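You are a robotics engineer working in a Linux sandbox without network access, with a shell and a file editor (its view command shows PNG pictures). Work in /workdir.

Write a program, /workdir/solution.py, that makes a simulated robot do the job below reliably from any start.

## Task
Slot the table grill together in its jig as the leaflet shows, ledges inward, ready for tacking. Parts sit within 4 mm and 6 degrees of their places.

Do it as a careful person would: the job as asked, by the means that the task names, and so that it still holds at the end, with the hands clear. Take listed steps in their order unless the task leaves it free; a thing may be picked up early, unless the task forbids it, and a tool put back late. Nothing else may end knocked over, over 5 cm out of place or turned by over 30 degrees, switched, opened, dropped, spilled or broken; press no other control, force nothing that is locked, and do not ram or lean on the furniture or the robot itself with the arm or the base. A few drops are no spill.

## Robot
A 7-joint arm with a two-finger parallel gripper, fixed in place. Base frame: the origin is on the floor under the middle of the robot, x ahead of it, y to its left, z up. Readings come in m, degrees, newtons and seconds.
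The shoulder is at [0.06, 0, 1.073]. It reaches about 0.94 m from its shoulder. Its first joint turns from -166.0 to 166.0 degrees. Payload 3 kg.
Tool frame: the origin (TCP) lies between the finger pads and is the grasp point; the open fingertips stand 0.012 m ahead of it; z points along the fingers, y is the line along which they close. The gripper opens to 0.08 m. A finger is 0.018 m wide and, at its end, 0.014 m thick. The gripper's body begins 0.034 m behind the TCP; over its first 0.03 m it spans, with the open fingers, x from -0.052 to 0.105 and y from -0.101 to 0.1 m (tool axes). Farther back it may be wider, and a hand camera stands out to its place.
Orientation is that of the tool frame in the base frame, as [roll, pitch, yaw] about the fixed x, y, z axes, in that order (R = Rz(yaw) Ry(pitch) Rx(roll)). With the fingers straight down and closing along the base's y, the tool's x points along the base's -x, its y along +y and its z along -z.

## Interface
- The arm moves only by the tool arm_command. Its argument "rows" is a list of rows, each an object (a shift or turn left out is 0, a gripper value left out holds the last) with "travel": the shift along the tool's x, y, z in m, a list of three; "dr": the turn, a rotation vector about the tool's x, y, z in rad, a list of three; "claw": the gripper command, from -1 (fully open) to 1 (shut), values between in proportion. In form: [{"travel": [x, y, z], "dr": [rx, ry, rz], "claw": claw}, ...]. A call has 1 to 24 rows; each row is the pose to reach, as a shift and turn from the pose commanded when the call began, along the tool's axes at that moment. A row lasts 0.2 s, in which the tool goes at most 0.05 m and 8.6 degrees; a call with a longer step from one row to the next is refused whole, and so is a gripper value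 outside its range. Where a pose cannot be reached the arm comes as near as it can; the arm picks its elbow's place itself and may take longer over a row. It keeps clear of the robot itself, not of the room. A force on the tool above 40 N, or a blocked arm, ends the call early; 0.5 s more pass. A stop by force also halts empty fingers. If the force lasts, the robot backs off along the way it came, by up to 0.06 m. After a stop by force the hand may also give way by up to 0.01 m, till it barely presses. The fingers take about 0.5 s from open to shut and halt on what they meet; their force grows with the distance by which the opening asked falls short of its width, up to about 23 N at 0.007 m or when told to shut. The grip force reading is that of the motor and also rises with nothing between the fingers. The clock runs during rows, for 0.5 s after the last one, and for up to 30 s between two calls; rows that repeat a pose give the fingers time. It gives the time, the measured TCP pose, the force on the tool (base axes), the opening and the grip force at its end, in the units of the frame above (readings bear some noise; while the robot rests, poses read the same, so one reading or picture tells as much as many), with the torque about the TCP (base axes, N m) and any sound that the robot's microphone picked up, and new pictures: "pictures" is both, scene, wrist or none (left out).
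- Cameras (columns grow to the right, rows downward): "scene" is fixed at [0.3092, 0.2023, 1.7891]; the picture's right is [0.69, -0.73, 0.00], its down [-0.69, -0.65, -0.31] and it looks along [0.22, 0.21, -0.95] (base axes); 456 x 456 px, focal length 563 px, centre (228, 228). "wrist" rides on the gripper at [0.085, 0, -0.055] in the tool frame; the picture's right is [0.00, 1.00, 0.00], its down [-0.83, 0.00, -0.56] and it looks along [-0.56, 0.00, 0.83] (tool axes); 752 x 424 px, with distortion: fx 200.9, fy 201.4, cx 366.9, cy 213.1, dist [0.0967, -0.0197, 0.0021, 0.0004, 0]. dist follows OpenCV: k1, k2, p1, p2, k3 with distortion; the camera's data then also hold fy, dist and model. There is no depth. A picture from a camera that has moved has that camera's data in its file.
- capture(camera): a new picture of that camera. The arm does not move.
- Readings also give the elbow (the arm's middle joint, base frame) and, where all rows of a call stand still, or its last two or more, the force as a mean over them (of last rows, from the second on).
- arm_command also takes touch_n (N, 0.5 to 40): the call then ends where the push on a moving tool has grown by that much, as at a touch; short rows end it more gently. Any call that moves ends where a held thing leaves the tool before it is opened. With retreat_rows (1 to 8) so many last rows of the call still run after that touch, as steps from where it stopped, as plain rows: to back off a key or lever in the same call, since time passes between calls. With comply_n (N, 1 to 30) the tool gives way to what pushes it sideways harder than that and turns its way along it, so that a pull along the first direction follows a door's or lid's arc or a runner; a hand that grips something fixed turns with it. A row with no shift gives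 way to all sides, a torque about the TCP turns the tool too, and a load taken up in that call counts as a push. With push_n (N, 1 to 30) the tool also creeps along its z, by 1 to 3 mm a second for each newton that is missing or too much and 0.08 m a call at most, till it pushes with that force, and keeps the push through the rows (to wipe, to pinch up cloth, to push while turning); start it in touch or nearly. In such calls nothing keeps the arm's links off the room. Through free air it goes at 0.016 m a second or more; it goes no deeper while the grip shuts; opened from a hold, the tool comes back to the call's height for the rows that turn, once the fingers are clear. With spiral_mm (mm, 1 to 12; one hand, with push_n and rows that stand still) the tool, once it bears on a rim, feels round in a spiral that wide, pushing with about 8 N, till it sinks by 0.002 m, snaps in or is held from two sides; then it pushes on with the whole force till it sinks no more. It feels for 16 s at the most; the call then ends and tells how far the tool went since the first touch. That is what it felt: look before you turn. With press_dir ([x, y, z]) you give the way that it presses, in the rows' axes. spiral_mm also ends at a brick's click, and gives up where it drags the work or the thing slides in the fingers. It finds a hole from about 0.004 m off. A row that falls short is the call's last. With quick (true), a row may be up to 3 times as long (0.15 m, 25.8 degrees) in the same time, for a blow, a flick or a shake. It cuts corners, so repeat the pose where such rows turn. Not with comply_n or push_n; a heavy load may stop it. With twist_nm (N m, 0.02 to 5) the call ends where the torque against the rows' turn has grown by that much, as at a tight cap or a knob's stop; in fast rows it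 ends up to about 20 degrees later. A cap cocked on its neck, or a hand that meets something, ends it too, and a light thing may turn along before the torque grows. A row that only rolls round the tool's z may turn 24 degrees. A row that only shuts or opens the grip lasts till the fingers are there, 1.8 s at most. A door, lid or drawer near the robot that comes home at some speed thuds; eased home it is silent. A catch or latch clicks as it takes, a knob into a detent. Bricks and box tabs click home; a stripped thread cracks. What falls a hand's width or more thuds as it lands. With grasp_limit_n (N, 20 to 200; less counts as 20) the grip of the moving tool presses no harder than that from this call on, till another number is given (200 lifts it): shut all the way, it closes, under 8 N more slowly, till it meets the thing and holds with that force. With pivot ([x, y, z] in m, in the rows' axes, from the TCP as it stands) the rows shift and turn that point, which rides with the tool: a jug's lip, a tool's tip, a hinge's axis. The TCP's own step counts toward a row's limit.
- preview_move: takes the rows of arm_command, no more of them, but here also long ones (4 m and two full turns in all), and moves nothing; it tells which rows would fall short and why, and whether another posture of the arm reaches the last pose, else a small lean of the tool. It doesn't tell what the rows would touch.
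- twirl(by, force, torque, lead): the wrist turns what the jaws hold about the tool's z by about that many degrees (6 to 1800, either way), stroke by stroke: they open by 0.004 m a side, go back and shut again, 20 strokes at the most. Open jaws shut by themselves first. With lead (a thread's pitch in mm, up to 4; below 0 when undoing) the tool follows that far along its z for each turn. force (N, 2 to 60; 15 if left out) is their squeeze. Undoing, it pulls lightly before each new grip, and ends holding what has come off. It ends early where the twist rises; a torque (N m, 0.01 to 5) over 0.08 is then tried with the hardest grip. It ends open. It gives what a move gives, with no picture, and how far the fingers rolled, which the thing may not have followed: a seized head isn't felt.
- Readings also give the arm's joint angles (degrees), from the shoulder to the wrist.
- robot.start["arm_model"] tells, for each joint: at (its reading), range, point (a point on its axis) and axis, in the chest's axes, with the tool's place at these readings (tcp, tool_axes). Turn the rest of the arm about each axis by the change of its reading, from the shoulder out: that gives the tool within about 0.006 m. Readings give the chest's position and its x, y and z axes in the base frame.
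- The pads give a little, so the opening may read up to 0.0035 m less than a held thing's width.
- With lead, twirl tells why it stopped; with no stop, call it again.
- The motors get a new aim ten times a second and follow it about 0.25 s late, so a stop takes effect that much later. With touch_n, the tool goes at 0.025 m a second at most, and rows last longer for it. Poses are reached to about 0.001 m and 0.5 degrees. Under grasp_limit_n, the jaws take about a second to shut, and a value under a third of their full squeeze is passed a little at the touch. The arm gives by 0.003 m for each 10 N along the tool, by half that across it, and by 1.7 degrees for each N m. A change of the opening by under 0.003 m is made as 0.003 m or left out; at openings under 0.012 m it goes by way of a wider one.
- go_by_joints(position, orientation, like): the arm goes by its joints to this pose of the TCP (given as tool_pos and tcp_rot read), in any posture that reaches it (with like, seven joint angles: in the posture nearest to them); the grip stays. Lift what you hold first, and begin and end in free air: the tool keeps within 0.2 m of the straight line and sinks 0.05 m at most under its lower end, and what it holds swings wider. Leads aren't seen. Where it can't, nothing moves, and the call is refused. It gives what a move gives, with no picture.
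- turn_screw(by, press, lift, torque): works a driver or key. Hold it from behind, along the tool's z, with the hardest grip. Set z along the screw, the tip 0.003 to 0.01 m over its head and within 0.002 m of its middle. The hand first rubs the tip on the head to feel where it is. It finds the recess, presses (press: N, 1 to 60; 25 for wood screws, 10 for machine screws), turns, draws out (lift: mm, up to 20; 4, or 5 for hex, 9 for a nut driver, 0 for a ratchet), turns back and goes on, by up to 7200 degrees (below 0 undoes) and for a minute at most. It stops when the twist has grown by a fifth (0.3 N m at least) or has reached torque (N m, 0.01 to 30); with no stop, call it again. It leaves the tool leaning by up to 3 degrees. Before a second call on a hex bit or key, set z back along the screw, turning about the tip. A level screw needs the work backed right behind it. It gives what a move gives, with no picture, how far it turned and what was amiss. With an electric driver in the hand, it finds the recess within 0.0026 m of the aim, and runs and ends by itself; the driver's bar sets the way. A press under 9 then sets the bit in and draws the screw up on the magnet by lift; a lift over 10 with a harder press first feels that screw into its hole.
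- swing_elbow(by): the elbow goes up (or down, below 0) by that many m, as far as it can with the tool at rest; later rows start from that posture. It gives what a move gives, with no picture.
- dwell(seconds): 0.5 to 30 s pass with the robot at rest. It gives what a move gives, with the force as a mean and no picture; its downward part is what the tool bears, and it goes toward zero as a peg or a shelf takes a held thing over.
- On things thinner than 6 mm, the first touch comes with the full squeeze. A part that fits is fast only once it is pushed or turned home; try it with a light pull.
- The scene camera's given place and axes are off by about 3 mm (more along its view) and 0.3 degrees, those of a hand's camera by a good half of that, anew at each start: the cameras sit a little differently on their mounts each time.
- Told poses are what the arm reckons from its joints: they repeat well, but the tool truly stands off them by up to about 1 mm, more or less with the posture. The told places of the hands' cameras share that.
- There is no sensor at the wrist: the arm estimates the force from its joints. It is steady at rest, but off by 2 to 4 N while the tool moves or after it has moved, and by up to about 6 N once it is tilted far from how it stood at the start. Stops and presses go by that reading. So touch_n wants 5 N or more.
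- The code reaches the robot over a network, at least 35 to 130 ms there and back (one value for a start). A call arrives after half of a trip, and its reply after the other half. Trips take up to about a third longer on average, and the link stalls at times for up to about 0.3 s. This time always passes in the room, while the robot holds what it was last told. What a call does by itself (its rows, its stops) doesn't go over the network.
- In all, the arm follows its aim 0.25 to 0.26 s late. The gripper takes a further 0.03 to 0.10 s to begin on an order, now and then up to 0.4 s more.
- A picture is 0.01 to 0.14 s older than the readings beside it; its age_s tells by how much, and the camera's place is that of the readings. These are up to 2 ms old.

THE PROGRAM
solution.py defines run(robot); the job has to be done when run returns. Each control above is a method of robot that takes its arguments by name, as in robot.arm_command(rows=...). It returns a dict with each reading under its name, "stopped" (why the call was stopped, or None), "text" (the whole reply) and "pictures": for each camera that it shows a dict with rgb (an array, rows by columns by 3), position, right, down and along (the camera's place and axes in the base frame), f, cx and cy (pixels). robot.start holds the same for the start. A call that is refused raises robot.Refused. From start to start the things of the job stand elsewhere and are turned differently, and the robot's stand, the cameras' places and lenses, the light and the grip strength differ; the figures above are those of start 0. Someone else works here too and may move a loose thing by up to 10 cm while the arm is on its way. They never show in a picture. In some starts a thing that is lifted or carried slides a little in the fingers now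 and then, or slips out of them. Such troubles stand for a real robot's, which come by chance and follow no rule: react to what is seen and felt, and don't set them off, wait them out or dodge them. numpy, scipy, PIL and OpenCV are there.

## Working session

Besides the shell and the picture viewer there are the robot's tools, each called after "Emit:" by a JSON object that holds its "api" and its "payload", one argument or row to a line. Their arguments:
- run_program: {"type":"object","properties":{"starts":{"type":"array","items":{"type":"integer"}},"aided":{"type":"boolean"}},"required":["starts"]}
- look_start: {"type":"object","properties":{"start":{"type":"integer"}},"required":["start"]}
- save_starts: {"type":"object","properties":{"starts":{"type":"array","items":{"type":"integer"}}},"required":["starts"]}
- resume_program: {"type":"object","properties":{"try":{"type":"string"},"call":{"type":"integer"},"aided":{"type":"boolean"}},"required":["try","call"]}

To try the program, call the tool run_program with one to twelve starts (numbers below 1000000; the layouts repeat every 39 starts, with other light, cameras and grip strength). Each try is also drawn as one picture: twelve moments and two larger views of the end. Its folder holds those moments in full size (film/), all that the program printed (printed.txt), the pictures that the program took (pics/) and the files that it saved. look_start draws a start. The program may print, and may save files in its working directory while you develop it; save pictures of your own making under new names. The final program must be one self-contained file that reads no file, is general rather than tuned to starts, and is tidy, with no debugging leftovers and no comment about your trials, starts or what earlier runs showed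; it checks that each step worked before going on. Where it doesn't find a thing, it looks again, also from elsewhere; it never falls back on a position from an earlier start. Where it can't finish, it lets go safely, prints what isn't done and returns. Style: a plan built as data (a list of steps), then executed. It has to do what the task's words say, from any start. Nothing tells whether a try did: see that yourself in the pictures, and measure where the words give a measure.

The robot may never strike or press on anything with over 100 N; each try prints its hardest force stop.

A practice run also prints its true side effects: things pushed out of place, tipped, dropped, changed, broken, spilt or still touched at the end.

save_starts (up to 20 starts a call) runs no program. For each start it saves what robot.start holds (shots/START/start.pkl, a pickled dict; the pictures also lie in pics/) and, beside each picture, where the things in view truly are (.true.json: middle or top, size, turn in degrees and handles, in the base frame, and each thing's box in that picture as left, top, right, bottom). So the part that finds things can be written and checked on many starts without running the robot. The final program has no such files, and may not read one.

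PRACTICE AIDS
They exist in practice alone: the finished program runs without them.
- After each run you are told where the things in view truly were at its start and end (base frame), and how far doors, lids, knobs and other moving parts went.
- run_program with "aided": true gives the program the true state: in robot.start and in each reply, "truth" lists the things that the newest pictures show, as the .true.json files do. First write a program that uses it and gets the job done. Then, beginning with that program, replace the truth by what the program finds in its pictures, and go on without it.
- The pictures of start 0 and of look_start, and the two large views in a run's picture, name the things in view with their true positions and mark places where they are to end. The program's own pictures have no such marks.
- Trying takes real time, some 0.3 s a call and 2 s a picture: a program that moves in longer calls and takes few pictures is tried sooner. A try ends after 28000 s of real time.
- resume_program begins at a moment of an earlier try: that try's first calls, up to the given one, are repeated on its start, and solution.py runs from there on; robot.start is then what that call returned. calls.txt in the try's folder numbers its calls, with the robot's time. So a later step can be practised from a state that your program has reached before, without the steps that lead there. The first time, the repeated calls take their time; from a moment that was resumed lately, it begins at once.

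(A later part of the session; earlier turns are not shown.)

```bash
cd /workdir && cat src/30_find.py src/40_arm.py
```

```text
# ---------------------------------------------------------------- finding things

BENCH_HEIGHT = 740


def guess_jig(view):
    """The jig's rough pose in the base frame from its four yellow blocks, or None."""
    red, green, blue = cv2.GaussianBlur(view.rgb.astype(np.float32), None, 0.8).transpose(2, 0, 1) + 4
    yellow = (green > 1.9 * blue) & (green > 0.6 * red) & (green < 1.1 * red) & (green > 25)
    rows, columns = np.nonzero(yellow)
    if len(rows) < 50:
        return None
    points = view.ground(np.c_[columns, rows], BENCH_HEIGHT + 18)[:, :2]
    cells = np.round(points[norm(points, axis=1) < 1000] / 3).astype(int) + 340
    plan = np.zeros((680, 680), np.uint8)
    plan[cells[:, 1], cells[:, 0]] = 1
    plan = cv2.morphologyEx(plan, cv2.MORPH_CLOSE, np.ones((5, 5)))
    stats, middles = cv2.connectedComponentsWithStats(plan)[2:]
    blocks = (middles[(stats[:, 4] > 35) & (stats[:, 4] < 300)] - 340) * 3
    corners = np.array(list(itertools.product((70, -70), (80, -80))), float)
    best, least = None, 30
    for a, b in itertools.permutations(blocks, 2):
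        T = pose(np.r_[(a + b) / 2, BENCH_HEIGHT], heading(a - b) - heading(corners[0]))
        misses = norm(apply(T, np.c_[corners, np.zeros(4)])[:, None, :2] - blocks, axis=2).min(1)
        if misses.sum() < least and T[:2, 0] @ T[:2, 3] > 0:
            best, least = T, misses.sum()
    return best


CELL = 1.5
GLINT_HEIGHT = 1.2
RACK_FLOOR = 6
CARD_SLOPE = 2.8
LOW_LEVELS = [(2, 0), (8, 22)]
ALL_LEVELS = LOW_LEVELS + [(36, 46), (50, 62), (85, 270)]
ON_BENCH = (8, 8, 0.3, 0.3, 0.3, 5)
STANDING = (8, 5, 1, 3, 1, 3)


def mean(layer, length, width=CELL, x=0, y=0):
    """Means over a box of this length and width that lies (x, y) off each cell."""
    odd = [2 * int(size / CELL / 2) + 1 for size in (width, length)]
    return np.roll(cv2.blur(layer, odd), (-round(x / CELL), -round(y / CELL)), (0, 1))


def bar(layer, length, width, full):
    """How well a light bar of this size along x stands out from both its sides, all along it."""
    smooth = mean(layer, 12)
    sides = [np.min([mean(smooth, CELL, y=side * (width / 2 + k)) for k in (1, 2.5, 4)], 0) for side in (1, -1)]
    ridge = np.clip((mean(smooth, CELL, width / 2) - 1.3 * np.maximum(np.maximum(*sides), 0)) / full, -0.3, 1)
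    thirds = [mean(ridge, length / 3, x=k * length / 3) for k in (-1, 0, 1)]
    return (np.mean(thirds, 0) + np.min(thirds, 0)) / 2


def steel(layer):
    return layer[..., 2] - layer[..., 0]


def redness(layer):
    return 1 - (layer[..., 1] + 0.05) / (layer[..., 0] + 0.05)


def depth_in(outline, points):
    """How far points lie inside a convex outline."""
    inward = unit(np.roll(outline, -1, 0) - outline)[:, ::-1] * (1, -1)
    inward *= np.sign(np.sum(inward * (outline.mean(0) - outline), 1))[:, None]
    return (points @ inward.T - np.sum(inward * outline, 1)).min(-1)


def solidity(views, thing):
    """The share of a thing's surface at which no view shows bare wood."""
    points = thing.cloud[::11]
    through = np.zeros(len(points), bool)
    for view in views:
        pixels, inside = view.project(points)
        columns, rows = np.round(pixels[inside]).astype(int).T
        through[inside] |= cv2.erode(view.bare, np.ones((5, 5)))[rows, columns] > 0
    return 1 - through.mean()


def trace_rod(views, T, others):
    """Fit a rod by its light body, for its glints would mislead a fit by single edges."""
    along, across = span(99, 1.5), span(13, 0.5)
    body = abs(along) < 70
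    masks = [view.covered(others) for view in views]
    for reach in (5, 4, 3, 2):
        normal, pull = np.diag([1, 0.05, 0.05, 100, 0.05, 0.05]), np.zeros(6)
        profile, cover = np.zeros(len(along)), np.full(len(along), 1e-3)
        for view, mask in zip(views, masks):
            axis = apply(T, np.outer(along, (1, 0, 0)))
            side = unit(np.cross(T[:3, 0], T[:3, 3] - view.eye))
            pixels, inside = view.project(axis[:, None] + across[:, None] * side)
            pixels = pixels.astype(np.float32)
            inside = (inside & (cv2.remap(mask, pixels, None, cv2.INTER_NEAREST) == 0))[:, 10:-10].all(1)
            tint = cv2.remap(view.tint, pixels, None, cv2.INTER_LINEAR)
            strip = np.sqrt(np.clip(steel(tint), 0.03, 0.8))
            rise = np.roll(strip, -3, 1) - np.roll(strip, 3, 1)
            left, right = np.roll(rise, 10, 1), -np.roll(rise, -10, 1)
            sharpness = inside * (150 / norm(axis - view.eye, axis=1)) ** 2
            ridge = np.minimum(strip[:, 26] - strip[:, 10:17].min(1), strip[:, 26] - strip[:, 36:43].min(1))
            profile, cover = profile + sharpness * np.clip(ridge / 0.2, 0, 1), cover + sharpness
            for piece in np.array_split(np.flatnonzero(body), 7):
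                if inside[piece].all():
                    match = np.sqrt(np.maximum(left[piece].mean(0), 0) * np.maximum(right[piece].mean(0), 0))
                    match = (match * (abs(across) <= reach)) ** 4
                    weight = min(match.max() ** 0.25 / 0.2, 1) * sharpness[piece].mean()
                    row = screw(axis[piece].mean(0)[None], side[None], T)[0]
                    normal += weight * np.outer(row, row)
                    pull += weight * row * (match @ across) / (match.sum() + 1e-12)
        step = np.linalg.solve(normal, pull)
        seen = profile / cover
        shifts = span(20, 0.25)
        evidence = (seen - np.median(seen[body]) / 2) * (cover > 0.05)
        fits = np.clip((75 - abs(along - shifts[:, None])) / 3 + 0.5, 0, 1) @ evidence
        step[0] = shifts[np.argmax(fits - 0.01 * abs(shifts))]
        T = T @ nudge(step)
    T = shifted(level_rod(T), z=-GLINT_HEIGHT)
    return Thing(ROD, shifted(T, z=max(0, 5 - T[2, 3] + 75 * abs(T[2, 0]))), seen[body].mean())


def level_rod(T):
    """The same rod with its y axis level."""
    return pose(T[:3, 3], heading(T[:3, 0]), -np.degrees(np.arcsin(T[2, 0])))


class Map:
    """The bench as seen from above, put together from views for any height."""

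    def __init__(self, views, middle, half, known=()):
        self.views, self.known, self.layers = views, known, {}
        self.cells = np.dstack(np.meshgrid(*(m + span(h, CELL) for m, h in zip(middle, half)), indexing='ij'))
        self.masks = [view.covered(known) for view in views]

    def samples(self, height):
        """For each view the pixels of the cells at this height, and how much the view counts there."""
        points = np.dstack([self.cells, np.full(self.cells.shape[:2], height)])
        for view, mask in zip(self.views, self.masks):
            pixels, inside = view.project(points)
            pixels = pixels.astype(np.float32)
            inside &= cv2.remap(mask, pixels, None, cv2.INTER_NEAREST) == 0
            sharpness = (200 * (view.eye[2] - height) / np.sum((points - view.eye) ** 2, 2)) ** 4
            yield view, pixels, (inside * sharpness).astype(np.float32)

    def layer(self, height):
        if height not in self.layers:
            total, weights = np.float32(1e-6), np.float32(1e-6)
            for view, pixels, weight in self.samples(height):
                total = total + cv2.remap(view.tint, pixels, None, cv2.INTER_LINEAR) * weight[..., None]
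                weights = weights + weight
            self.layers[height] = total / weights[..., None]
        return self.layers[height]

    def sightings(self, height):
        """The cells at this height through which some view sees bare wood, and those where one sees else."""
        bare = other = False
        for view, pixels, weight in self.samples(height):
            wood = cv2.remap(view.bare, pixels, None, cv2.INTER_NEAREST) > 0
            bare, other = bare | wood & (weight > 0.002), other | ~wood & (weight > 0.0002)
        return bare, other

    def bench(self):
        """The outline of the bench top."""
        wood = cv2.morphologyEx(self.sightings(0)[0].astype(np.uint8), cv2.MORPH_OPEN, np.ones((9, 9)))
        patch = max(cv2.findContours(wood, cv2.RETR_EXTERNAL, cv2.CHAIN_APPROX_SIMPLE)[0], key=cv2.contourArea)
        hull = cv2.convexHull(patch)[:, 0]
        return self.cells[hull[:, 1], hull[:, 0]]

    def clutter(self, bench, levels):
        """Points on whatever else stands on the bench; levels pairs heights to look at with heights to assume."""
        filled, heights = depth_in(bench, self.cells) > 6, np.zeros(self.cells.shape[:2])
        for level, top in levels:
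            bare, other = self.sightings(level)
            filled &= ~bare & (other | (level > 20))
            filled = cv2.morphologyEx(filled.astype(np.uint8), cv2.MORPH_OPEN, np.ones((4, 4))) > 0
            heights[filled] = top
        cards = cv2.morphologyEx((heights > 100).astype(np.uint8), cv2.MORPH_OPEN, np.ones((9, 99))) > 0
        heights[cards] = np.minimum(heights, CARD_SLOPE * CELL * np.cumsum(cards, 0) + 15)[cards]
        points = [lifted(self.cells[::2, ::2][heights[::2, ::2] > 0], 'xy', 12)]
        for level in (4, 12, *range(21, 270, 8)):
            solid = (heights >= level).astype(np.uint8)
            rim = self.cells[solid > cv2.erode(solid, np.ones((3, 3)))]
            points.append(lifted(rim[::1 if level < 25 else 3], 'xy', level))
        return np.vstack(points)

    def sweep(self, feature, respond, heights, turns, least, apart, most):
        """Poses at which respond(), tried at all these heights and turns, peaks above least."""
        shape = self.cells.shape[:2]
        size = int(np.hypot(*shape))
        best, found = np.zeros(shape, np.float32), np.zeros((*shape, 2))
        for height in heights:
            layer = feature(self.layer(height))
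            for turn in turns:
                warp = cv2.getRotationMatrix2D((shape[1] / 2, shape[0] / 2), -turn, 1)
                warp[:, 2] += (size - shape[1]) / 2, (size - shape[0]) / 2
                response = cv2.warpAffine(respond(cv2.warpAffine(layer, warp, (size, size))), warp, shape[::-1],
                                          flags=cv2.INTER_LINEAR | cv2.WARP_INVERSE_MAP)
                found[response > best] = height, turn
                best = np.maximum(best, response)
        poses = []
        while best.max() > least and len(poses) < most:
            cell = np.unravel_index(np.argmax(best), shape)
            poses.append(pose(np.r_[self.cells[cell], found[cell][0]], found[cell][1]))
            best[(abs((self.cells - self.cells[cell]) @ poses[-1][:2, :2]) < apart).all(2)] = 0
        return poses

    def nearest(self, T, count=5):
        views = [view for view in self.views if view.project(T[:3, 3])[1]]
        return sorted(views, key=lambda view: norm(view.eye - T[:3, 3]))[:count]

    def settle(self, guesses, steps, spread):
        """The best fit around these guesses, marked down where bare wood shows through it."""
        views = self.nearest(guesses[0].pose)
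        guesses = [better for guess in guesses for better in search(views, guess, steps, self.known)]
        thing = best_fit(views, guesses, spread, self.known, reaches=(3, 2, 1.5))
        thing.score *= np.clip((solidity(views, thing) - 0.55) / 0.25, 0, 1)
        return thing

    def rods(self):
        rods = []
        for T in self.sweep(steel, lambda layer: bar(layer, 150, 10, 0.3), (5, 11, 17, 22),
                            range(0, 180, 3), 0.22, (100, 9), 10):
            rod = trace_rod(self.nearest(T, 7), T, [*self.known, *rods])
            if rod.score > 0.5:
                rods.append(rod)
        return rods

    def handles(self):
        def feature(layer):
            return np.dstack([np.clip((redness(layer) - 0.1) / 0.12, 0, 1), np.clip(steel(layer) / 0.2, 0, 1)])

        def respond(layer):
            red, grey = layer[..., 0].copy(), layer[..., 1].copy()
            ends = mean(red, 14, 10, 44, 46) + mean(red, 14, 10, 44, -46)
            return (mean(red, 16, 66, 44) - ends - mean(red, 6, 66, 25)) * (0.6 + 0.4 * mean(grey, 34, 26, 11))

        steps = lattice(span(6, 1.5), span(6, 1.5), rz=span(9, 3))
        poses = self.sweep(feature, respond, [14], range(0, 360, 6), 0.45, (110, 45), 4)
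        return [self.settle([Thing(HANDLE, shifted(T, z=-14))], steps, ON_BENCH) for T in poses]

    def charcoal_plates(self):
        def respond(layer):
            rim = [mean(layer, 140, 6, y=side * 51) - mean(layer, 140, 6, y=side * 62) for side in (1, -1)]
            rim += [mean(layer, 6, 100, side * 71) - mean(layer, 6, 100, side * 82) for side in (1, -1)]
            return np.mean(rim, 0) * mean(layer, 130, 24)

        steps = lattice(span(4.5, 1.5), span(4.5, 1.5), rz=span(4, 1))
        poses = self.sweep(lambda layer: np.clip(steel(layer) / 0.2, 0, 1), respond, [3], range(0, 180, 4),
                           0.35, (90, 90), 2)
        return [self.settle([Thing(CHARCOAL, shifted(T, z=-3))], steps, ON_BENCH) for T in poses]

    def racked_plates(self, shape):
        length, height = np.ptp(shape.cloud, axis=0)[[0, 2]]
        steps = lattice(span(36, 1.5), span(3, 1.5), rz=span(1, 1))
        plates = []
        for T in self.sweep(steel, lambda layer: bar(layer, length, 3, 0.15), [RACK_FLOOR + height],
                            range(0, 180, 3), 0.2, (150, 15), 7):
            T = shifted(T, z=-height)
            if solidity(self.nearest(T), Thing(shape, T)) > 0.6:
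                plates.append(self.settle([Thing(shape, T @ pose(yaw=turn)) for turn in (0, 180)], steps, STANDING))
        return plates

    def rod_racks(self):
        def respond(layer):
            return np.minimum(*(mean(layer, 9, 175, x) - (mean(layer, 6, 175, x - 12) + mean(layer, 6, 175, x + 12)) / 2
                                for x in (55, -55)))

        steps = lattice(span(4.5, 1.5), span(15, 1.5), rz=span(2, 1))
        poses = self.sweep(lambda layer: np.clip(redness(layer) / 0.1, 0, 1), respond, [17], range(0, 180, 3),
                           0.2, (150, 150), 2)
        return [self.settle([Thing(ROD_RACK, shifted(T, z=-17))], steps, ON_BENCH) for T in poses]

    def find(self, shape):
        """The things of this shape that the views show, the surest first."""
        finders = {ROD: self.rods, HANDLE: self.handles, CHARCOAL: self.charcoal_plates, ROD_RACK: self.rod_racks}
        things = finders[shape]() if shape in finders else self.racked_plates(shape)
        return sorted((thing for thing in things if thing.score > 0.17), key=lambda thing: -thing.score)


# ---------------------------------------------------------------- the arm

SHOULDER = np.array([60., 0, 1073])
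NEAREST, FARTHEST = 218, 708


class Slipped(Trouble):
    """The held part has left the fingers."""


def lean_and_yaw(T):
    """A base frame tool pose as its lean from the vertical and its yaw within the last joint's range."""
    axis = np.cross([0, 0, -1.], T[:3, 2])
    lean = unit(axis) * np.arctan2(norm(axis), -T[2, 2])
    upright = Rotation.from_rotvec(-lean).as_matrix() @ (T @ DOWN)[:3, :3]
    bearing = heading(T[:3, 3] - SHOULDER)
    return lean, bearing + (heading(upright[:, 0]) - bearing + 135) % 360 - 135


class Arm:
    """The robot, moved and read in the frame of the bench."""

    def __init__(self, robot):
        self.robot, self.reading = robot, robot.start
        self.frame, self.mount = np.eye(4), MOUNT
        self.aim, self.holding = self.told, False

    @property
    def told(self):
        return pose(np.array(self.reading['tool_pos']) * 1000, *self.reading['tcp_rot'][::-1])

    @property
    def tool(self):
        return inv(self.frame) @ self.told

    @property
    def commanded(self):
        return inv(self.frame) @ self.aim

    @property
    def gap(self):
        return self.reading['finger_gap'] * 1000

    @property
    def shoulder(self):
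        return apply(inv(self.frame), SHOULDER)

    def stretch(self, T):
        """How far the wrist has to stand from the shoulder for this tool pose."""
        flange = T[:3, 3] - 207 * T[:3, 2] - self.shoulder
        return norm(flange - 88 * unit(flange - flange @ T[:3, 2] * T[:3, 2]))

    def reaches(self, T):
        roll = lean_and_yaw(self.frame @ T)[1] - heading((self.frame @ T)[:3, 3] - SHOULDER)
        return NEAREST < self.stretch(T) < FARTHEST and -112 < roll < 202

    def path(self, A, B, step=40):
        """The poses on the straight way from A to B, one for each row."""
        start, goal = self.frame @ A, self.frame @ B
        (lean, yaw), (end_lean, end_yaw) = lean_and_yaw(start), lean_and_yaw(goal)
        way = goal[:3, 3] - start[:3, 3]
        count = int(max(norm(way) / step, (abs(end_yaw - yaw) + np.degrees(norm(end_lean - lean))) / 7.5)) + 1
        shares = np.cumsum(np.r_[0.4, np.ones(count), 0.4] if count > 2 else np.ones(count))
        return [inv(self.frame) @ nudge(np.r_[start[:3, 3] + k * way, np.degrees(lean + k * (end_lean - lean))])
                @ hand((0, 0, 0), yaw + k * (end_yaw - yaw)) for k in shares / shares[-1]]

    def command(self, rows, **options):
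        try:
            self.reading = self.robot.arm_command(rows=rows, **options)
        except self.robot.Refused as refusal:
            raise Trouble(f'a move was refused: {refusal}')

    def check_hold(self):
        if self.holding and (self.gap < 1.5 or 'left the tool' in (self.reading['stopped'] or '')):
            self.holding = False
            raise Slipped('the part slipped out of the fingers')

    def move(self, T, step=40, touch=None, gap=None):
        """Go straight to T; with touch (N), stop where the hand meets something and tell whether it did."""
        path = self.path(self.commanded, T, step)
        grip = {} if gap is None else {'claw': 1 - gap / 40}
        for first in range(0, len(path), 24):
            steps = [offset(self.commanded, stop) for stop in path[first:first + 24]]
            rows = [{'travel': (s[:3] / 1000).tolist(), 'dr': np.radians(s[3:]).tolist(), **grip} for s in steps]
            self.command(rows, **({'touch_n': touch} if touch else {}))
            self.aim = self.aim @ nudge(steps[-1])
            stopped = self.reading['stopped']
            short = norm(offset(self.aim, self.told)[:3]) > 6
            if stopped or short:
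                self.aim = self.told
            self.check_hold()
            if touch and (stopped or short):
                return True
            if stopped or short:
                raise Trouble(f'the arm fell short of its goal ({stopped or "out of reach"})')
        return False

    def trim(self, T, point=(0, 0, 0)):
        """Correct the tool sideways till a point of it stands as it would at T; gives the shift that takes."""
        for _ in range(3):
            miss = (apply(T, point) - apply(self.tool, point))[:2]
            if norm(miss) < 0.45:
                break
            self.move(shifted(self.commanded, *np.clip(miss, -3, 3)))
        return (self.commanded - T)[:2, 3]

    def grip(self, gap):
        self.command([{'claw': 1 - gap / 40}] * 2)

    def look(self):
        """A picture of the hand camera, with the arm at rest."""
        self.command([{}], pictures='wrist')
        self.check_hold()
        picture = self.reading['pictures']['wrist']
        tool = inv(self.frame) @ placed(self.told[:3, 3], camera_axes(picture) @ MOUNT[:3, :3].T)
        return View(picture, tool @ self.mount, tool, self.gap)

    def overview(self):
        picture = self.robot.capture(camera='scene')['pictures']['scene']
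        return View(picture, inv(self.frame) @ placed(np.array(picture['position']) * 1000, camera_axes(picture)))
```

```bash
cd /workdir && cat src/50_grasps.py; cat dev/d.py dev/t_survey.py
```

```text
# ---------------------------------------------------------------- grasps and the room for them

FINGERTIP = 12.3
HAND_BOXES = np.array([
    [(-21, -102, -75), (21, 102, -34)], [(-28, -102, -125), (28, 102, -75)],
    [(-55, -18, -82), (0, 18, -44)], [(72, -14, -84), (109, 14, -49)], [(0, -6, -102), (85, 6, -70)],
    [(-46, -92, -165), (46, 46, -110)], [(-60, -60, -300), (60, 60, -165)]], float)


@dataclass(eq=False)
class Grasp:
    """A tool pose in a part's frame, the opening to come with, and how awkward it is."""
    pose: np.ndarray
    opening: float
    cost: float


def grasps(x, z, openings, shifts=(0,), pitches=(0,), rolls=(0,), depths=(None,)):
    """Grasps about the point (x, z) of a part; a depth is how far the lowest finger corner goes below it."""
    found = []
    for opening, shift, pitch, roll, depth, yaw in itertools.product(openings, shifts, pitches, rolls, depths, (0, 180)):
        cost = (shift / 30) ** 2 + (pitch / 12) ** 2 + (roll / 4) ** 2 + (openings[0] - opening) / 6 + yaw / 1800
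        back = 0
        if depth is not None:
            corner = 9 * abs(np.sin(np.radians(pitch))) + (opening / 2 + 14.5) * abs(np.sin(np.radians(roll)))
            back = FINGERTIP - (depth - corner) / np.cos(np.radians(pitch))
            bite = FINGERTIP - back + 9 * abs(np.tan(np.radians(pitch)))
            cost += (depths[0] - depth) / 6 + max(0, 3.5 - bite) * 2 if bite > 1.2 else np.inf
        found.append(Grasp(hand((x + shift, 0, z), yaw, pitch, roll) @ pose((0, 0, -back)), opening, cost))
    return sorted((grasp for grasp in found if grasp.cost < np.inf), key=lambda grasp: grasp.cost)


@dataclass
class Kind:
    """What the hand needs to know of a part: entry is the height over its place at which it meets its guides."""
    name: str
    width: float
    entry: float
    turns: tuple
    grasps: list


KINDS = {
    END: Kind('end plate', 3, 14, (0,), grasps(0, 84, (16, 12))),
    SIDE: Kind('side plate', 3, 65, (0, 180), grasps(0, 44, (16, 12))),
    CHARCOAL: Kind('charcoal plate', 4, 60, (0, 180), grasps(0, 30, (22, 14), span(12, 12), span(30, 10), span(20, 4))),
    ROD: Kind('rod', 9.2, 10, (0, 180),
              grasps(0, 0, (22, 16), (*span(48, 12), *span(72, 3)[:8], *span(72, 3)[-8:]), span(40, 10), span(6, 3),
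                     (6.8, 4, 2.8))),
    HANDLE: Kind('handle', 25, 24, (0,), grasps(19.5, 16, (40, 32), (0,), span(20, 10), span(8, 4))),
}


def box_distance(points, boxes):
    return min(np.maximum(low - points, points - high).max(1).min(initial=99) for low, high in boxes)


def lowest(T, boxes):
    return (np.minimum(boxes[:, 0] * T[2, :3], boxes[:, 1] * T[2, :3]).sum(1) + T[2, 3]).min()


class Room:
    """The free space among things and clutter."""

    def __init__(self, things, clutter):
        self.points = np.vstack([clutter, *(thing.cloud for thing in things)])
        high = self.points[self.points[:, 2] > 18]
        self.high = high[np.unique(np.round(high / 5), axis=0, return_index=True)[1]]
        self.tree = cKDTree(self.points)

    def for_fingers(self, T, opening):
        """The clearance of the fingers, in which that under their tips counts fivefold."""
        half = opening / 2
        boxes = np.array([[(-9, -half - 14.5, -8), (9, half + 14.5, FINGERTIP)],
                          [(-10, -half - 20, -15), (10, half + 20, -8)],
                          [(-11, -half - 27, -34), (11, half + 27, -15)]])
        near = apply(inv(T), self.points[self.tree.query_ball_point(T[:3, 3], half + 48)])
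        return min(box_distance(near * (1, 1, 5), boxes * (1, 1, 5)), 5 * lowest(T, boxes))

    def for_hand(self, T):
        near = self.high[(abs(self.high[:, :2] - T[:2, 3]) < 200).all(1) & (self.high[:, 2] > T[2, 3] - 30)]
        return min(box_distance(apply(inv(T), near), HAND_BOXES), lowest(T, HAND_BOXES))

    def for_part(self, thing):
        return self.tree.query(thing.cloud[::3], distance_upper_bound=40)[0].min()

    def tightness(self, T, opening):
        """A cost that grows as the hand's clearances shrink; infinite where it does not fit."""
        fingers = self.for_fingers(T, opening)
        body = self.for_hand(T) if fingers > 0.8 else 0
        return max(0, 5 - fingers) + max(0, 12 - body) / 2 if body > 2.5 else np.inf


import sys,pickle,glob,time,os; sys.path.insert(0,'/workdir/dev')
from prog import *
import prog
np.set_printoptions(suppress=True,precision=2,linewidth=190)
def unpack(d):
    return View(dict(d['pic'],rgb=cv2.imdecode(d['png'],1)),d['camera'],d['tool'],d['gap'])
def survey(s):
    d=pickle.load(open(sorted(glob.glob(f'/workdir/runs/*_start{s}/survey.pkl'))[-1],'rb')); d['views']=[unpack(v) for v in d['views']]
    j,m=calibrate(d['views'][:7],np.eye(4)); d['frame']=d['frame']@j.pose; d['mount']=m
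    for v in d['views']: v.tool=inv(j.pose)@v.tool; v.camera=v.tool@m
    return d
def overlay(view,things,others=(),K=2,crop=True,size=(900,600),gain=1.3):
    im=cv2.convertScaleAbs(cv2.resize(view.rgb[:,:,::-1],None,fx=K,fy=K,interpolation=cv2.INTER_CUBIC),alpha=gain); all_=[]
    for t in things:
        X,D=view.outline(t,[o for o in others if o is not t])
        if not len(X): continue
        w=view.match(X,D,1.5)[1]; uv=view.project(X)[0]; all_.append(uv)
        for q,ww in zip(uv,w): cv2.circle(im,tuple(np.round((q+0.5)*K-0.5).astype(int).tolist()),max(1,K//2),(0,255,0) if ww>0.3 else (0,0,255),-1)
    if crop and all_:
        uv=np.vstack(all_); lo=np.maximum(uv.min(0)-15,0).astype(int)*K; hi=(uv.max(0)+15).astype(int)*K; im=im[lo[1]:hi[1],lo[0]:hi[0]]
    return fitin(im,size)
def fitin(im,size):
    k=min(size[0]/im.shape[1],size[1]/im.shape[0]); im=cv2.resize(im,None,fx=k,fy=k,interpolation=cv2.INTER_AREA); c=np.zeros((size[1],size[0],3),np.uint8); c[:im.shape[0],:im.shape[1]]=im[:size[1],:size[0]]; return c
def show(ims,n=2,name='a'):
    ims=list(ims)
    while len(ims)%n: ims.append(0*ims[0])
    cv2.imwrite(f'/workdir/v/{name}.png',np.vstack([np.hstack(ims[i:i+n]) for i in range(0,len(ims),n)]))
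NAMES={'grill rod':(ROD,(0,0,0)),'grill handle':(HANDLE,(24.5,0,12)),'charcoal plate':(CHARCOAL,(0,0,14)),'end plate':(END,(0,6,52.5)),'side plate':(SIDE,(0,0,32.5))}
def truth_of(d,shape):
    out=[]
    for t in d['truth']:
        if t['name'] in NAMES and NAMES[t['name']][0] is shape: out.append(inv(d['frame'])@pose(np.array(t['centre'])*1000,t.get('yaw',0))@pose(-np.array(NAMES[t['name']][1])))
    return out
def report(d,shape,things):
    TT=truth_of(d,shape); out=[]
    for t in things:
        e=min((offset(T,t.pose) for T in TT),key=lambda e:norm(e[:3]),default=None)
        ok=e is not None and norm(e[:3])<20
        out.append(f"{getattr(t,'strength',0):.2f}/{t.score:.2f}"+(f"[{e[0]:.1f} {e[1]:.1f} {e[2]:.1f} {(heading(t.pose[:,0])-heading(min(TT,key=lambda T:norm(T[:3,3]-t.at))[:,0])+90)%180-90:.1f}]" if ok else f" X({t.at[0]:.0f},{t.at[1]:.0f},{t.at[2]:.0f},{heading(t.pose[:,0]):.0f})"))
    return f'({len(TT)}) '+'  '.join(out)
class Fake:
    def __init__(s): s.start=pickle.load(open('/workdir/shots/0/start.pkl','rb'))
def job_of(d):
    j=Job(Fake(),[p for _,p in PLACES]); j.arm.frame=d['frame']; j.arm.mount=d['mount']; j.take_stock(d['views']); return j
def planview(j,views,K=1):
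    m=Map(views,*BENCH_AREA); im=np.ascontiguousarray(np.clip(m.layer(8)*[120,95,70],0,255).astype(np.uint8)[::-1,::-1,::-1]); top=m.cells[-1,-1]
    px=lambda P:np.round((top-P[:,:2])/CELL).astype(int)
    for z,c in ((21,(0,255,0)),(45,(0,255,255)),(61,(0,128,255)),(101,(0,0,255))):
        q=px(j.clutter[j.clutter[:,2]==z]); im[q[:,0],q[:,1]]=c
    for t in j.things: cv2.polylines(im,[cv2.convexHull(px(t.cloud)[:,::-1].astype(np.int32))],True,(255,0,255))
    cv2.polylines(im,[px(j.bench)[:,::-1].astype(np.int32)],True,(255,255,0))
    return im
import pickle,time
def pack(v):
    return dict(png=cv2.imencode('.png',v.rgb)[1],camera=v.camera,tool=v.tool,gap=v.gap,pic=dict(f=v.focal[0],fy=v.focal[1],cx=v.centre[0],cy=v.centre[1],dist=v.distortion))
def run(robot):
    np.set_printoptions(suppress=True,precision=2,linewidth=170)
    truth={}
    old=Arm.look
    def look(s):
        v=old(s)
        for t in s.reading.get('truth',[]): truth[(t['name'],tuple(t.get('centre',())))]=t
        return v
    Arm.look=look
    job=Job(robot); jig=job.measure_jig(); arm=job.arm
    print('jig',round(jig.score,2),offset(np.eye(4),jig.pose),offset(np.eye(4),arm.frame),'eye',offset(MOUNT,arm.mount),len(job.views))
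    views=job.views+job.scan()
    print(len(views),arm.reading['t'],arm.reading['joint angles'])
    pickle.dump(dict(views=[pack(v) for v in views],frame=arm.frame,mount=arm.mount,truth=list(truth.values())),open('survey.pkl','wb'))
```

```bash
cd /workdir && cat src/60_job.py
```

```text
# ---------------------------------------------------------------- the job

CLEAR_HEIGHT = 135
JIG_VIEWS = [(0, 0, 200), (-90, 28, 170), (-90, 0, 150), (0, 0, 150), (90, 0, 150), (90, 28, 170), (180, 0, 150)]
BENCH_VIEWS = [(30, -290), (-140, -330), (-150, -90), (-150, 160), (-10, 200), (60, -130), (60, 60)]
BENCH_AREA = (-10, -90), (290, 460)


def squared(relative):
    """A part's pose in the tool frame once the pads have closed flat on it."""
    y = np.array([0, np.sign(relative[1, 1]), 0])
    x = unit(relative[:3, 0] * (1, 0, 1))
    axes = np.c_[x, y, np.cross(x, y)]
    return placed(-axes @ (inv(relative)[:3, 3] * (1, 0, 1)), axes)


class Job:
    def __init__(self, robot, places):
        self.arm, self.places = Arm(robot), places
        self.fixtures, self.loose, self.fitted = [Thing(JIG, np.eye(4))], [], {}
        self.views, self.bench, self.clutter = [], None, np.zeros((0, 3))
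        self.held = self.origin = None

    # -------- what stands where

    @property
    def things(self):
        return [*self.fixtures, *self.fitted.values(), *self.loose]

    def room(self, *without):
        return Room([thing for thing in self.things if thing not in without], self.clutter)

    def parts(self, shape):
        return [part for part in self.loose if part.shape is shape]

    def wanted(self, shape):
        return sum(place.shape is shape and place not in self.fitted for place in self.places)

    def spot_jig(self):
        """Look for the jig with both cameras, turning the arm aside between looks."""
        arm = self.arm
        for bearing in (None, 70, -30, 20, -80, 120):
            if bearing is not None:
                arm.move(pose(SHOULDER * (1, 1, 0), bearing) @ hand((400, 0, BENCH_HEIGHT + 350)))
            for look in (arm.overview, arm.look):
                guess = guess_jig(look())
                if guess is not None:
                    return guess
        raise Trouble('the jig was not found')

    def measure_jig(self):
        """Set the bench frame on the jig and calibrate the hand camera by it."""
        arm = self.arm
        arm.frame = np.eye(4)
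        arm.frame = self.spot_jig()
        arm.move(hand((-60, 0, 300)), gap=80)
        views = []
        for yaw, pitch, height in JIG_VIEWS:
            if arm.reaches(hand((0, 0, height), yaw, pitch)):
                arm.move(hand((0, 0, height), yaw, pitch))
                views.append(arm.look())
        steps = lattice(span(16, 2), span(16, 2), rz=span(6, 1.5))
        jig, mount = calibrate(views, search(views, Thing(JIG, np.eye(4)), steps)[0].pose)
        if jig.score < 0.35:
            raise Trouble('the jig could not be measured')
        arm.frame, arm.mount = arm.frame @ jig.pose, mount
        for view in views:
            view.camera, view.tool = inv(jig.pose) @ view.camera, inv(jig.pose) @ view.tool
        self.views = views

    def survey(self):
        """Look the whole bench over and note the parts, the racks and all else that stands there."""
        views, self.views = self.views, []
        for x, y in BENCH_VIEWS + ([] if views else [(-40, 60), (-40, -80)]):
            poses = [hand((x - back, y, 190), 0, pitch) for back in (0, 30, 60, 90) for pitch in (10, 0, -10)]
            for T in filter(self.arm.reaches, poses):
                self.travel(T, 80)
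                views.append(self.arm.look())
                break
        self.take_stock(views)

    def take_stock(self, views):
        self.loose = []
        for shapes in ((END, SIDE), (ROD, HANDLE, CHARCOAL)):
            bench = Map(views, *BENCH_AREA, [*self.fitted.values(), *self.loose])
            for shape in filter(self.wanted, shapes):
                self.loose += bench.find(shape)[:self.wanted(shape)]
        if not any(thing.shape is ROD_RACK for thing in self.fixtures):
            self.fixtures += bench.find(ROD_RACK)[:1]
        if not any(thing.shape is PLATE_RACK for thing in self.fixtures):
            self.fixtures += [Thing(PLATE_RACK, plate.pose) for plate in self.parts(END) + self.parts(SIDE)]
        self.bench = bench.bench()
        self.clutter = Map(views, *BENCH_AREA, self.things).clutter(self.bench, ALL_LEVELS)

    def viewpoint(self, thing, aside, room, height=CLEAR_HEIGHT + 10):
        """A tool pose from which the camera sees the whole thing, so far aside of its long axis."""
        outward = unit((thing.at - self.arm.shoulder) * (1, 1, 0))
        spot = thing.at * (1, 1, 0) + aside * unit(np.cross((0, 0, 1), thing.pose[:3, 0]))
        along, now = heading(thing.pose[:3, 0]), lean_and_yaw(self.arm.aim)[1]
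        options = []
        for yaw, back, pitch, rise in itertools.product((along, along + 180, 0, 180), (0, 40, 80, 120, -50, -100),
                                                        (0, -15, 20), (0, 45)):
            T = hand(spot - back * outward + (0, 0, height + rise), yaw, pitch)
            seen = apply(inv(T @ MOUNT), thing.cloud[::40])
            down = seen[:, 1] / seen[:, 2]
            turn = abs(lean_and_yaw(self.arm.frame @ T)[1] - now)
            cost = abs(back) / 40 + abs(pitch) / 15 + rise / 30 + turn / 200 + 6 * np.mean((down < -0.95) | (down > 0.3))
            options.append((cost, T))
        for _, T in sorted(options, key=lambda option: option[0]):
            if self.arm.reaches(T) and room.for_hand(T) > 12:
                return T
        raise Trouble('there is no place to look from')

    def look_at(self, thing, asides=(55, -55), **options):
        room, views = self.room(), []
        for aside in asides:
            self.travel(self.viewpoint(thing, aside, room, **options), 80)
            views.append(self.arm.look())
        return views

    def locate(self, part):
        """Look at a loose part from close by and put its pose right; gives None if it is gone."""
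        for _ in range(3):
            views = self.look_at(part, height=max(CLEAR_HEIGHT + 10, part.cloud[:, 2].max() + 55))
            others = [thing for thing in self.things if thing is not part]
            tall = [thing for thing in others if thing.shape in (END, SIDE) or thing in self.fitted.values()]
            near = Map(views, part.at[:2], (190, 190), tall)
            if part.at[2] > 3 and part.shape is not ROD:
                guesses = [Thing(part.shape, part.pose @ pose(yaw=turn)) for turn in (0, 180)]
                found = [near.settle(guesses, lattice(span(9, 1.5), span(3, 1), rx=span(3, 1)), STANDING)]
            else:
                found = near.find(part.shape)
            twins = [thing for thing in self.parts(part.shape) if thing is not part]
            found = [new for new in found if new.score > 0.17 and all(norm(new.at - old.at) > 12 for old in twins)]
            if not found:
                return None
            new = min(found, key=lambda thing: norm(thing.at - part.at))
            moved, part.pose = norm(new.at - part.at), new.pose
            if moved < 30:
                fresh = Map(views, part.at[:2], (110, 110), self.things).clutter(self.bench, LOW_LEVELS)
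                kept = (abs(self.clutter[:, :2] - part.at[:2]) > 108).any(1) | (self.clutter[:, 2] > 25)
                self.clutter = np.vstack([self.clutter[kept], fresh])
                return part
        return None

    def inspect(self, place, views):
        """Fit a part at its place; it counts as fitted only if it is seen to sit there."""
        self.fitted.pop(place, None)
        others = self.things
        steps = lattice(span(6, 1.5), span(4.5, 1.5), span(4, 2), rx=span(3, 1.5) if place.shape is END else (0,))
        seen = best_fit(views, [place] + search(views, place, steps, others), (3, 3, 3, 3, 2, 2), others)
        miss = offset(place.pose, seen.pose)
        if seen.score > 0.2 and norm(miss[:3]) < 3.5 and norm(miss[3 + (place.shape is ROD):]) < 5:
            self.fitted[place] = seen
        return place in self.fitted

    # -------- moving about

    def above(self, T, height):
        """The pose at this height over T, moved away from the robot where the arm cannot fold so far."""
        T = shifted(T, z=max(0, height - T[2, 3]))
        outward = unit((T[:3, 3] - self.arm.shoulder)[:2])
        while self.arm.stretch(T) < NEAREST + 15:
            T = shifted(T, *10 * outward)
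        return T

    def travel(self, T, gap=None):
        """Go to T over the top of everything, and by way of the front where something tall is in the way."""
        arm, room = self.arm, Room([], self.clutter)
        hang = max(-apply(P, self.held.cloud)[:, 2].min() + P[2, 3] for P in (arm.tool, T)) if self.held else 0
        height = CLEAR_HEIGHT + max(hang, 10)
        stops = [self.above(arm.commanded, height), self.above(T, height)]
        if not all(room.for_hand(P) > 6 and NEAREST < arm.stretch(P) for P in arm.path(*stops)):
            front = [unit((P[:3, 3] - arm.shoulder)[:2]) * 420 + (arm.shoulder - P[:3, 3])[:2] for P in stops]
            stops[1:1] = [shifted(P, *shift) for P, shift in zip(stops, front)]
        for i, stop in enumerate([*stops, T]):
            if norm(offset(arm.commanded, stop)) > 1 or i == len(stops) and gap and abs(arm.gap - gap) > 1:
                arm.move(stop, gap=gap if i else None)

    def tool_for(self, T):
        """The tool pose that brings the held part to the pose T."""
        return T @ inv(self.held.pose)

    def fit_cost(self, room, shape, T, opening):
        """How tight it is for the hand to put a part down or pick it up at the tool pose T."""
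        if not all(self.arm.reaches(shifted(T, z=z)) for z in (0, 40)):
            return np.inf
        return room.tightness(T, opening)

    def best_turn(self, room, target, relative):
        """Of the poses that the target stands for, the one easiest for a part so held, and its cost."""
        kind = KINDS[target.shape]
        poses = [target.pose @ pose(yaw=turn) for turn in kind.turns]
        costs = [self.fit_cost(room, target.shape, T @ inv(relative), kind.width + 4)
                 + abs(heading((T @ inv(relative) @ DOWN)[:3, 0])) / 360 for T in poses]
        return poses[np.argmin(costs)], min(costs)

    def plan_grasp(self, part, room, target=None):
        """The best grasp of a part and its cost; one that cannot take it straight to the target costs more."""
        best, least = None, np.inf
        for grasp in KINDS[part.shape].grasps:
            if grasp.cost >= least:
                break
            cost = grasp.cost + self.fit_cost(room, part.shape, part.pose @ grasp.pose, grasp.opening)
            if target and cost < least:
                cost += min(self.best_turn(room, target, squared(inv(grasp.pose)))[1] / 4, 8)
            if cost < least:
                best, least = grasp, cost
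        return best, least

    def pick(self, part, grasp):
        arm, kind = self.arm, KINDS[part.shape]
        T = part.pose @ grasp.pose
        self.travel(shifted(T, z=40), grasp.opening)
        trim = arm.trim(shifted(T, z=40))
        if arm.move(shifted(T, *trim), step=5, touch=6) and arm.tool[2, 3] > T[2, 3] + 2.5:
            raise Trouble(f'the fingers met something on the way to the {kind.name}')
        arm.grip(0)
        if abs(arm.gap - kind.width) > 2.2:
            arm.grip(max(grasp.opening, arm.gap + 6))
            raise Trouble(f'the fingers missed the {kind.name}')
        arm.holding = True
        self.held, self.origin = Thing(part.shape, squared(inv(arm.tool) @ part.pose)), Thing(part.shape, part.pose)
        self.loose.remove(part)
        arm.move(shifted(arm.commanded, z=30), step=8)

    def read_grip(self):
        """See how the held part sits between the pads, for it may have slid."""
        view = self.arm.look()
        guess = Thing(self.held.shape, view.tool @ self.held.pose)
        steps = lattice(span(14, 0.7), z=np.arange(-14, 6, 1), ry=span(18, 1.2))
        spread = (4, 0.4, 4, 0.5, 3, 0.5)
        still = refine([view], guess, spread)
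        slid = best_fit([view], search([view], guess, steps, keep=4, pivot=inv(self.held.pose)[:3, 3]), spread)
        seen = slid if slid.score > 1.1 * still.score else still
        self.held = Thing(guess.shape, inv(view.tool) @ seen.pose, seen.score)

    def hover(self, target, entry):
        """Bring the held part over a target and read the grip; gives the pose to lower it to, or None."""
        room = self.room()
        T, cost = self.best_turn(room, target, self.held.pose)
        if cost < np.inf:
            self.travel(self.tool_for(shifted(T, z=entry + 25)))
            self.read_grip()
            if self.fit_cost(room, target.shape, self.tool_for(T), KINDS[target.shape].width + 4) < np.inf:
                return T
        return None

    def feel_to(self, T, trim, step=3):
        """Move the held part to T as far as it goes; gives the height by which it stays above."""
        self.arm.move(shifted(self.tool_for(T), *trim), step=step, touch=7)
        return (self.arm.tool @ self.held.pose)[2, 3] - T[2, 3]

    def line_up(self, T):
        self.arm.move(self.tool_for(T), step=10)
        return self.arm.trim(self.tool_for(T), self.held.at)

    def lower(self, T, trim, past=0):
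        """Lower the held part to T, trying a little to each side where it catches."""
        for dx, dy in ((0, 0), (0, 1), (0, -1), (1, 0), (-1, 0), (1, 1), (-1, -1), (1, -1), (-1, 1)):
            aside = trim + 1.4 * T[:2, :2] @ (dx, dy)
            if dx or dy:
                self.arm.move(shifted(self.arm.commanded, z=3))
                self.arm.move(shifted(self.tool_for(T), *aside, (self.arm.commanded - self.tool_for(T))[2, 3]))
            if self.feel_to(shifted(T, z=-past), aside) - past < 2:
                return
        raise Trouble(f'the {KINDS[self.held.shape].name} would not go down')

    def mesh_side_plate(self, T):
        """Start a side plate's slots on the end plates, which may lean: one first, then drawn over to the other."""
        left, right = (apply(seen.pose, (0, 0, 70))[1] - place.at[1] for place, seen in
                       sorted(self.fitted.items(), key=lambda item: -item[0].at[1]) if place.shape is END)
        drop = 9 if abs(left - right) > 2 else 0
        if not drop:
            left = right = (left + right) / 2

        def posed(shift, height, tilt):
            at = T[:3, 3] + (0, shift, height + tilt / 2)
            return pose(at, roll=-np.degrees(tilt / 160)) @ placed((0, 0, 0), T[:3, :3])

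        trim = self.line_up(posed(left, 68, drop))
        self.lower(posed(left, 24, drop), trim)
        if drop:
            across = right + 0.6 * np.sign(left - right)
            self.feel_to(posed(across, 24, drop), trim, 2)
            self.lower(posed(across, 24, 0), trim)
        self.feel_to(posed(0, 22, 0), trim, 2)
        return trim

    def release(self):
        arm, width = self.arm, KINDS[self.held.shape].width
        arm.holding, self.held = False, None
        arm.grip(max(14, width + 5))
        arm.move(shifted(arm.commanded, z=35), step=10)

    def put(self, target, entry, meshing=False):
        """Put the held part at the target; tells whether it could be taken there as it is held."""
        for tries_left in (2, 1, 0):
            T = self.hover(target, entry)
            if T is None:
                return False
            try:
                self.lower(T, self.mesh_side_plate(T) if meshing else self.line_up(shifted(T, z=entry + 3)), 2)
                break
            except Trouble:
                if not (tries_left and self.arm.holding):
                    raise
        self.release()
        return True

    def resting_places(self, shape):
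        """Places to lay a part aside, the handiest first."""
        if shape is ROD:
            racks = [thing.pose for thing in self.fixtures if thing.shape is ROD_RACK]
            notches = [rack @ pose((0, y, 20)) for rack in racks for y in span(80, 40)]
            yield from sorted(notches, key=lambda T: abs(norm(T[:2, 3]) - 250))
        if shape is CHARCOAL and not self.wanted(SIDE):
            yield pose((0, 0, 113))
        if shape in (END, SIDE):
            yield self.origin.pose
            return
        spots = itertools.product(np.arange(-200, 120, 25), np.arange(-330, 300, 25), (0, 90))
        for x, y, yaw in sorted(spots, key=lambda spot: np.hypot(spot[0] + 160, spot[1])):
            yield pose((x, y, 5 if shape is ROD else 0), yaw)

    def lay_aside(self):
        """Put the held part down where it is out of the way and easy to take up again."""
        shape = self.held.shape
        room, later = self.room(), self.later_room()
        for T in self.resting_places(shape):
            spot, on_bench = Thing(shape, T), T[2, 3] < 6
            if on_bench and (room.for_part(spot) < 20 or depth_in(self.bench, spot.cloud[::9, :2]).min() < 25
                             or self.in_the_way(spot, later)):
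                continue
            if shape is ROD and room.for_part(Thing(shape, shifted(T, z=10))) < 4.5:
                continue
            if self.put(spot, 22 if shape in (END, SIDE) else 8):
                self.loose.append(spot)
                return
        raise Trouble(f'there is no place to lay the {KINDS[shape].name} aside')

    def later_room(self, *without):
        """The room as it will be when the plates stand in the jig."""
        things = [thing for thing in self.things if thing.shape not in (END, SIDE) and thing not in without]
        return Room(things + [place for place in self.places if place.shape in (END, SIDE)], self.clutter)

    def in_the_way(self, part, later):
        on_jig = box_distance(part.cloud, np.array([[(-92, -100, 0), (92, 100, 60)]])) < 0
        return on_jig or self.plan_grasp(part, later)[1] > 4

    def take(self, part, target=None):
        if not self.locate(part):
            self.loose.remove(part)
            raise Trouble(f'the {KINDS[part.shape].name} is not where it was')
        grasp, _ = self.plan_grasp(part, self.room(part), target)
        if grasp is None:
            raise Trouble(f'there is no room to grasp the {KINDS[part.shape].name}')
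        self.pick(part, grasp)

    # -------- the steps

    def clear_jig(self):
        """Lay aside what lies on the jig or could hardly be grasped once the grill stands there."""
        for part in sorted(self.loose, key=lambda part: -part.at[2]):
            if part.shape in (END, SIDE) or not self.in_the_way(part, self.later_room(part)):
                continue
            on_jig = box_distance(part.cloud, np.array([[(-92, -100, 0), (92, 100, 60)]])) < 0
            if on_jig or self.plan_grasp(part, self.room(part))[1] < self.plan_grasp(part, self.later_room(part))[1] - 1:
                self.take(part)
                self.lay_aside()

    def fit(self, place):
        """Take a part, set it in its place and see that it sits there."""
        shape, kind = place.shape, KINDS[place.shape]
        for _ in range(3):
            if not self.parts(shape):
                self.survey()
            if not self.parts(shape):
                raise Trouble(f'no {kind.name} was found')
            self.take(min(self.parts(shape), key=lambda part: self.plan_grasp(part, self.room(part), place)[1]
                          + norm(part.at[:2]) / 500), place)
            if self.put(place, kind.entry, shape is SIDE):
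                self.fitted[place] = place
                if not self.check(place):
                    raise Trouble(f'the {kind.name} is not seen in its place')
                return
            self.lay_aside()
        raise Trouble(f'the {kind.name} could not be held so that it goes in')

    def check(self, place):
        inward = -np.sign(place.at[:2] @ place.pose[:2, 1] + 1e-6)
        return self.inspect(place, self.look_at(place, [45 * inward], height=170))

    def recover(self):
        """Get the hand empty and clear after a trouble."""
        arm = self.arm
        if arm.holding:
            self.lay_aside()
        self.held = None
        arm.move(shifted(arm.commanded, z=30), step=10)


PLACES = [
    ('the right end plate', Thing(END, pose((0, -80, 8)))),
    ('the left end plate', Thing(END, pose((0, 80, 8), 180))),
    ('the far side plate', Thing(SIDE, pose((60, 0, 48), 90))),
    ('the near side plate', Thing(SIDE, pose((-60, 0, 48), 90))),
    ('the charcoal plate', Thing(CHARCOAL, pose((0, 0, 53), 90))),
    *((f'rod {i + 1}', Thing(ROD, pose((0, y, 109)))) for i, y in enumerate(span(56, 28))),
    ('the right handle', Thing(HANDLE, pose((0, -80, 89), -90))),
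    ('the left handle', Thing(HANDLE, pose((0, 80, 89), 90))),
]

PLAN = [
    ('find the jig', Job.measure_jig, ()),
    ('look the bench over', Job.survey, ()),
    ('clear the jig', Job.clear_jig, ()),
    *((f'fit {name}', Job.fit, (place,)) for name, place in PLACES),
]


def run(robot):
    job = Job(robot, [place for _, place in PLACES])
    for index, (name, action, arguments) in enumerate(PLAN):
        for _ in range(4):
            try:
                action(job, *arguments)
                break
            except Trouble as trouble:
                print(f'{name}: {trouble}')
                job.recover()
        else:
            print('Not done:', ', '.join(step[0] for step in PLAN[index:]))
            return
    print('The grill is slotted together.')
```

View /workdir/start0/pics/000_scene.png

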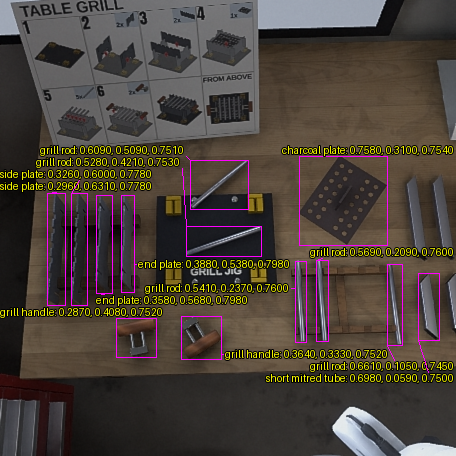

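View /workdir/v/a.png

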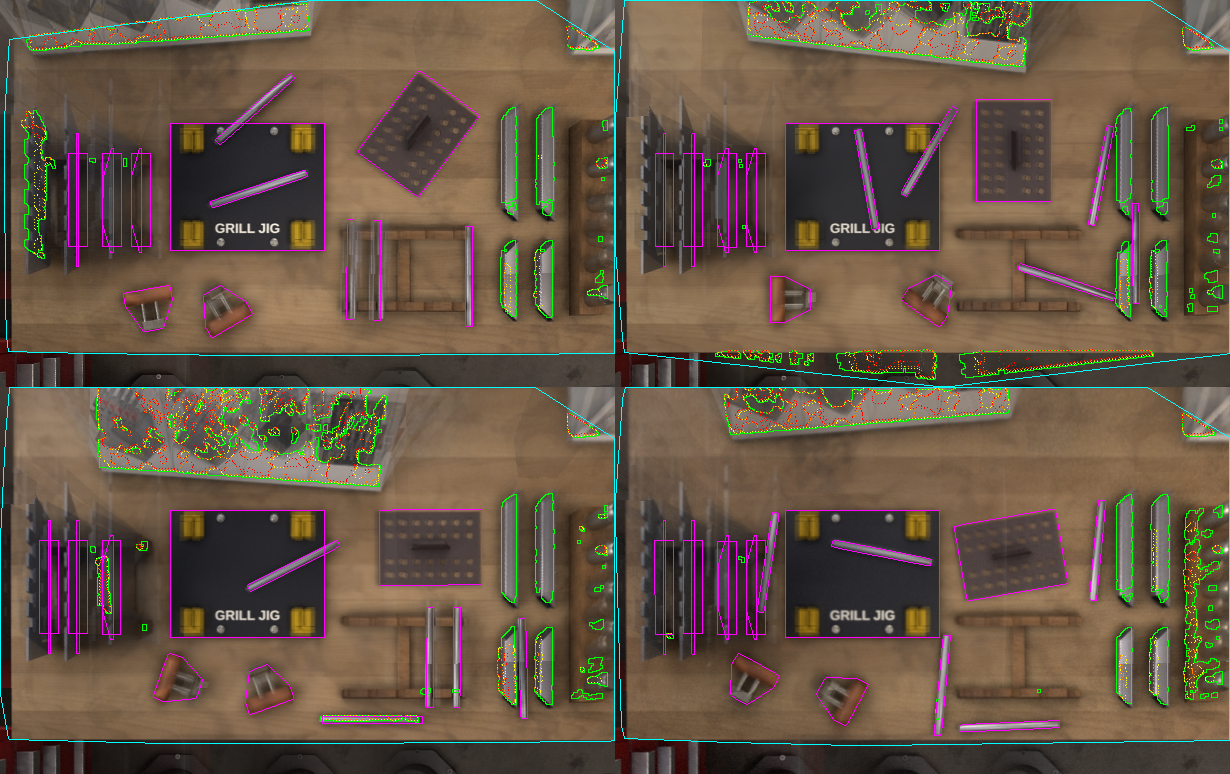

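```bash
cd /workdir && ls runs runs/009_start0 && cat runs/009_start0/printed.txt && head -c 1500 shots/0/pics/*scene*.true.json; ls shots/0/pics; ls dev
```

```text
runs:
002_start1
004_start0
005_start0
006_start0
007_start0
008_start0
009_start0
009_start24
009_start35
009_start7
010_start0
011_start0

runs/009_start0:
calls.txt
film
film.png
pics
printed.txt
solution.py
survey.pkl
jig 0.79 [ 0.19 -0.94 -0.37 -0.01  0.   -0.07] [520.24 434.81 739.63  -0.01  -0.    45.04] eye [ 0.92 -1.61  4.15 -0.14 -0.01  0.02] 7
14 60.3 [34.7, 41.8, 18.7, 78.2, -12.0, 72.1, 9.6]
{"time_s": 0.0, "things": [{"name": "end plate", "centre": [0.358, 0.568, 0.798], "size": [0.156, 0.015, 0.105], "yaw": 45.0, "tilt": 0, "foot_top_z": [0.746, 0.851], "box": [96, 195, 112, 293]}, {"name": "side plate", "centre": [0.296, 0.631, 0.778], "size": [0.2, 0.003, 0.065], "yaw": 45.0, "tilt": 0, "foot_top_z": [0.746, 0.811], "box": [47, 193, 65, 305]}, {"name": "grill handle", "centre": [0.287, 0.408, 0.752], "size": [0.061, 0.07, 0.024], "yaw": 55.0, "tilt": 0, "foot_top_z": [0.74, 0.764], "box": [116, 318, 156, 357]}, {"name": "end plate", "centre": [0.388, 0.538, 0.798], "size": [0.156, 0.015, 0.105], "yaw": 45.0, "tilt": 0, "foot_top_z": [0.746, 0.851], "box": [121, 195, 134, 292]}, {"name": "side plate", "centre": [0.326, 0.6, 0.778], "size": [0.2, 0.003, 0.065], "yaw": 45.0, "tilt": 0, "foot_top_z": [0.746, 0.811], "box": [71, 193, 87, 305]}, {"name": "grill handle", "centre": [0.364, 0.333, 0.752], "size": [0.061, 0.07, 0.024], "yaw": -104.0, "tilt": 0, "foot_top_z": [0.74, 0.764], "box": [181, 316, 221, 359]}, {"name": "charcoal plate", "centre": [0.758, 0.31, 0.754], "size": [0.153, 0.113, 0.028], "yaw": 8.0, "tilt": 0, "foot_top_z": [0.74, 0.768], "box": [299, 156, 387, 245]}, {"name": "grill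 rod", "centre": [0.541, 0.237, 0.76], "size": [0.15, 0.01, 0.01], "yaw": 45.0, "tilt": 0, "foot_top_z": [0.755, 0.765], "box": [295, 261, 306, 342]}, {"name": "grill rod", "centre": [0.569, 0.209, 0.76], "size": [0.15, 0.01, 0.01], "yaw": 45.0, "tilt": 0, "foot_top_z": 000_scene.json
000_scene.png
000_scene.true.json
000_wrist.json
000_wrist.png
000_wrist.true.json
ba.py
build.sh
core.py
d.py
geo.py
lay.py
lib0.py
m1.py
m2.py
m3.py
m4.py
m5.py
prog.py
sheet.py
t_hand.py
t_survey.py
```

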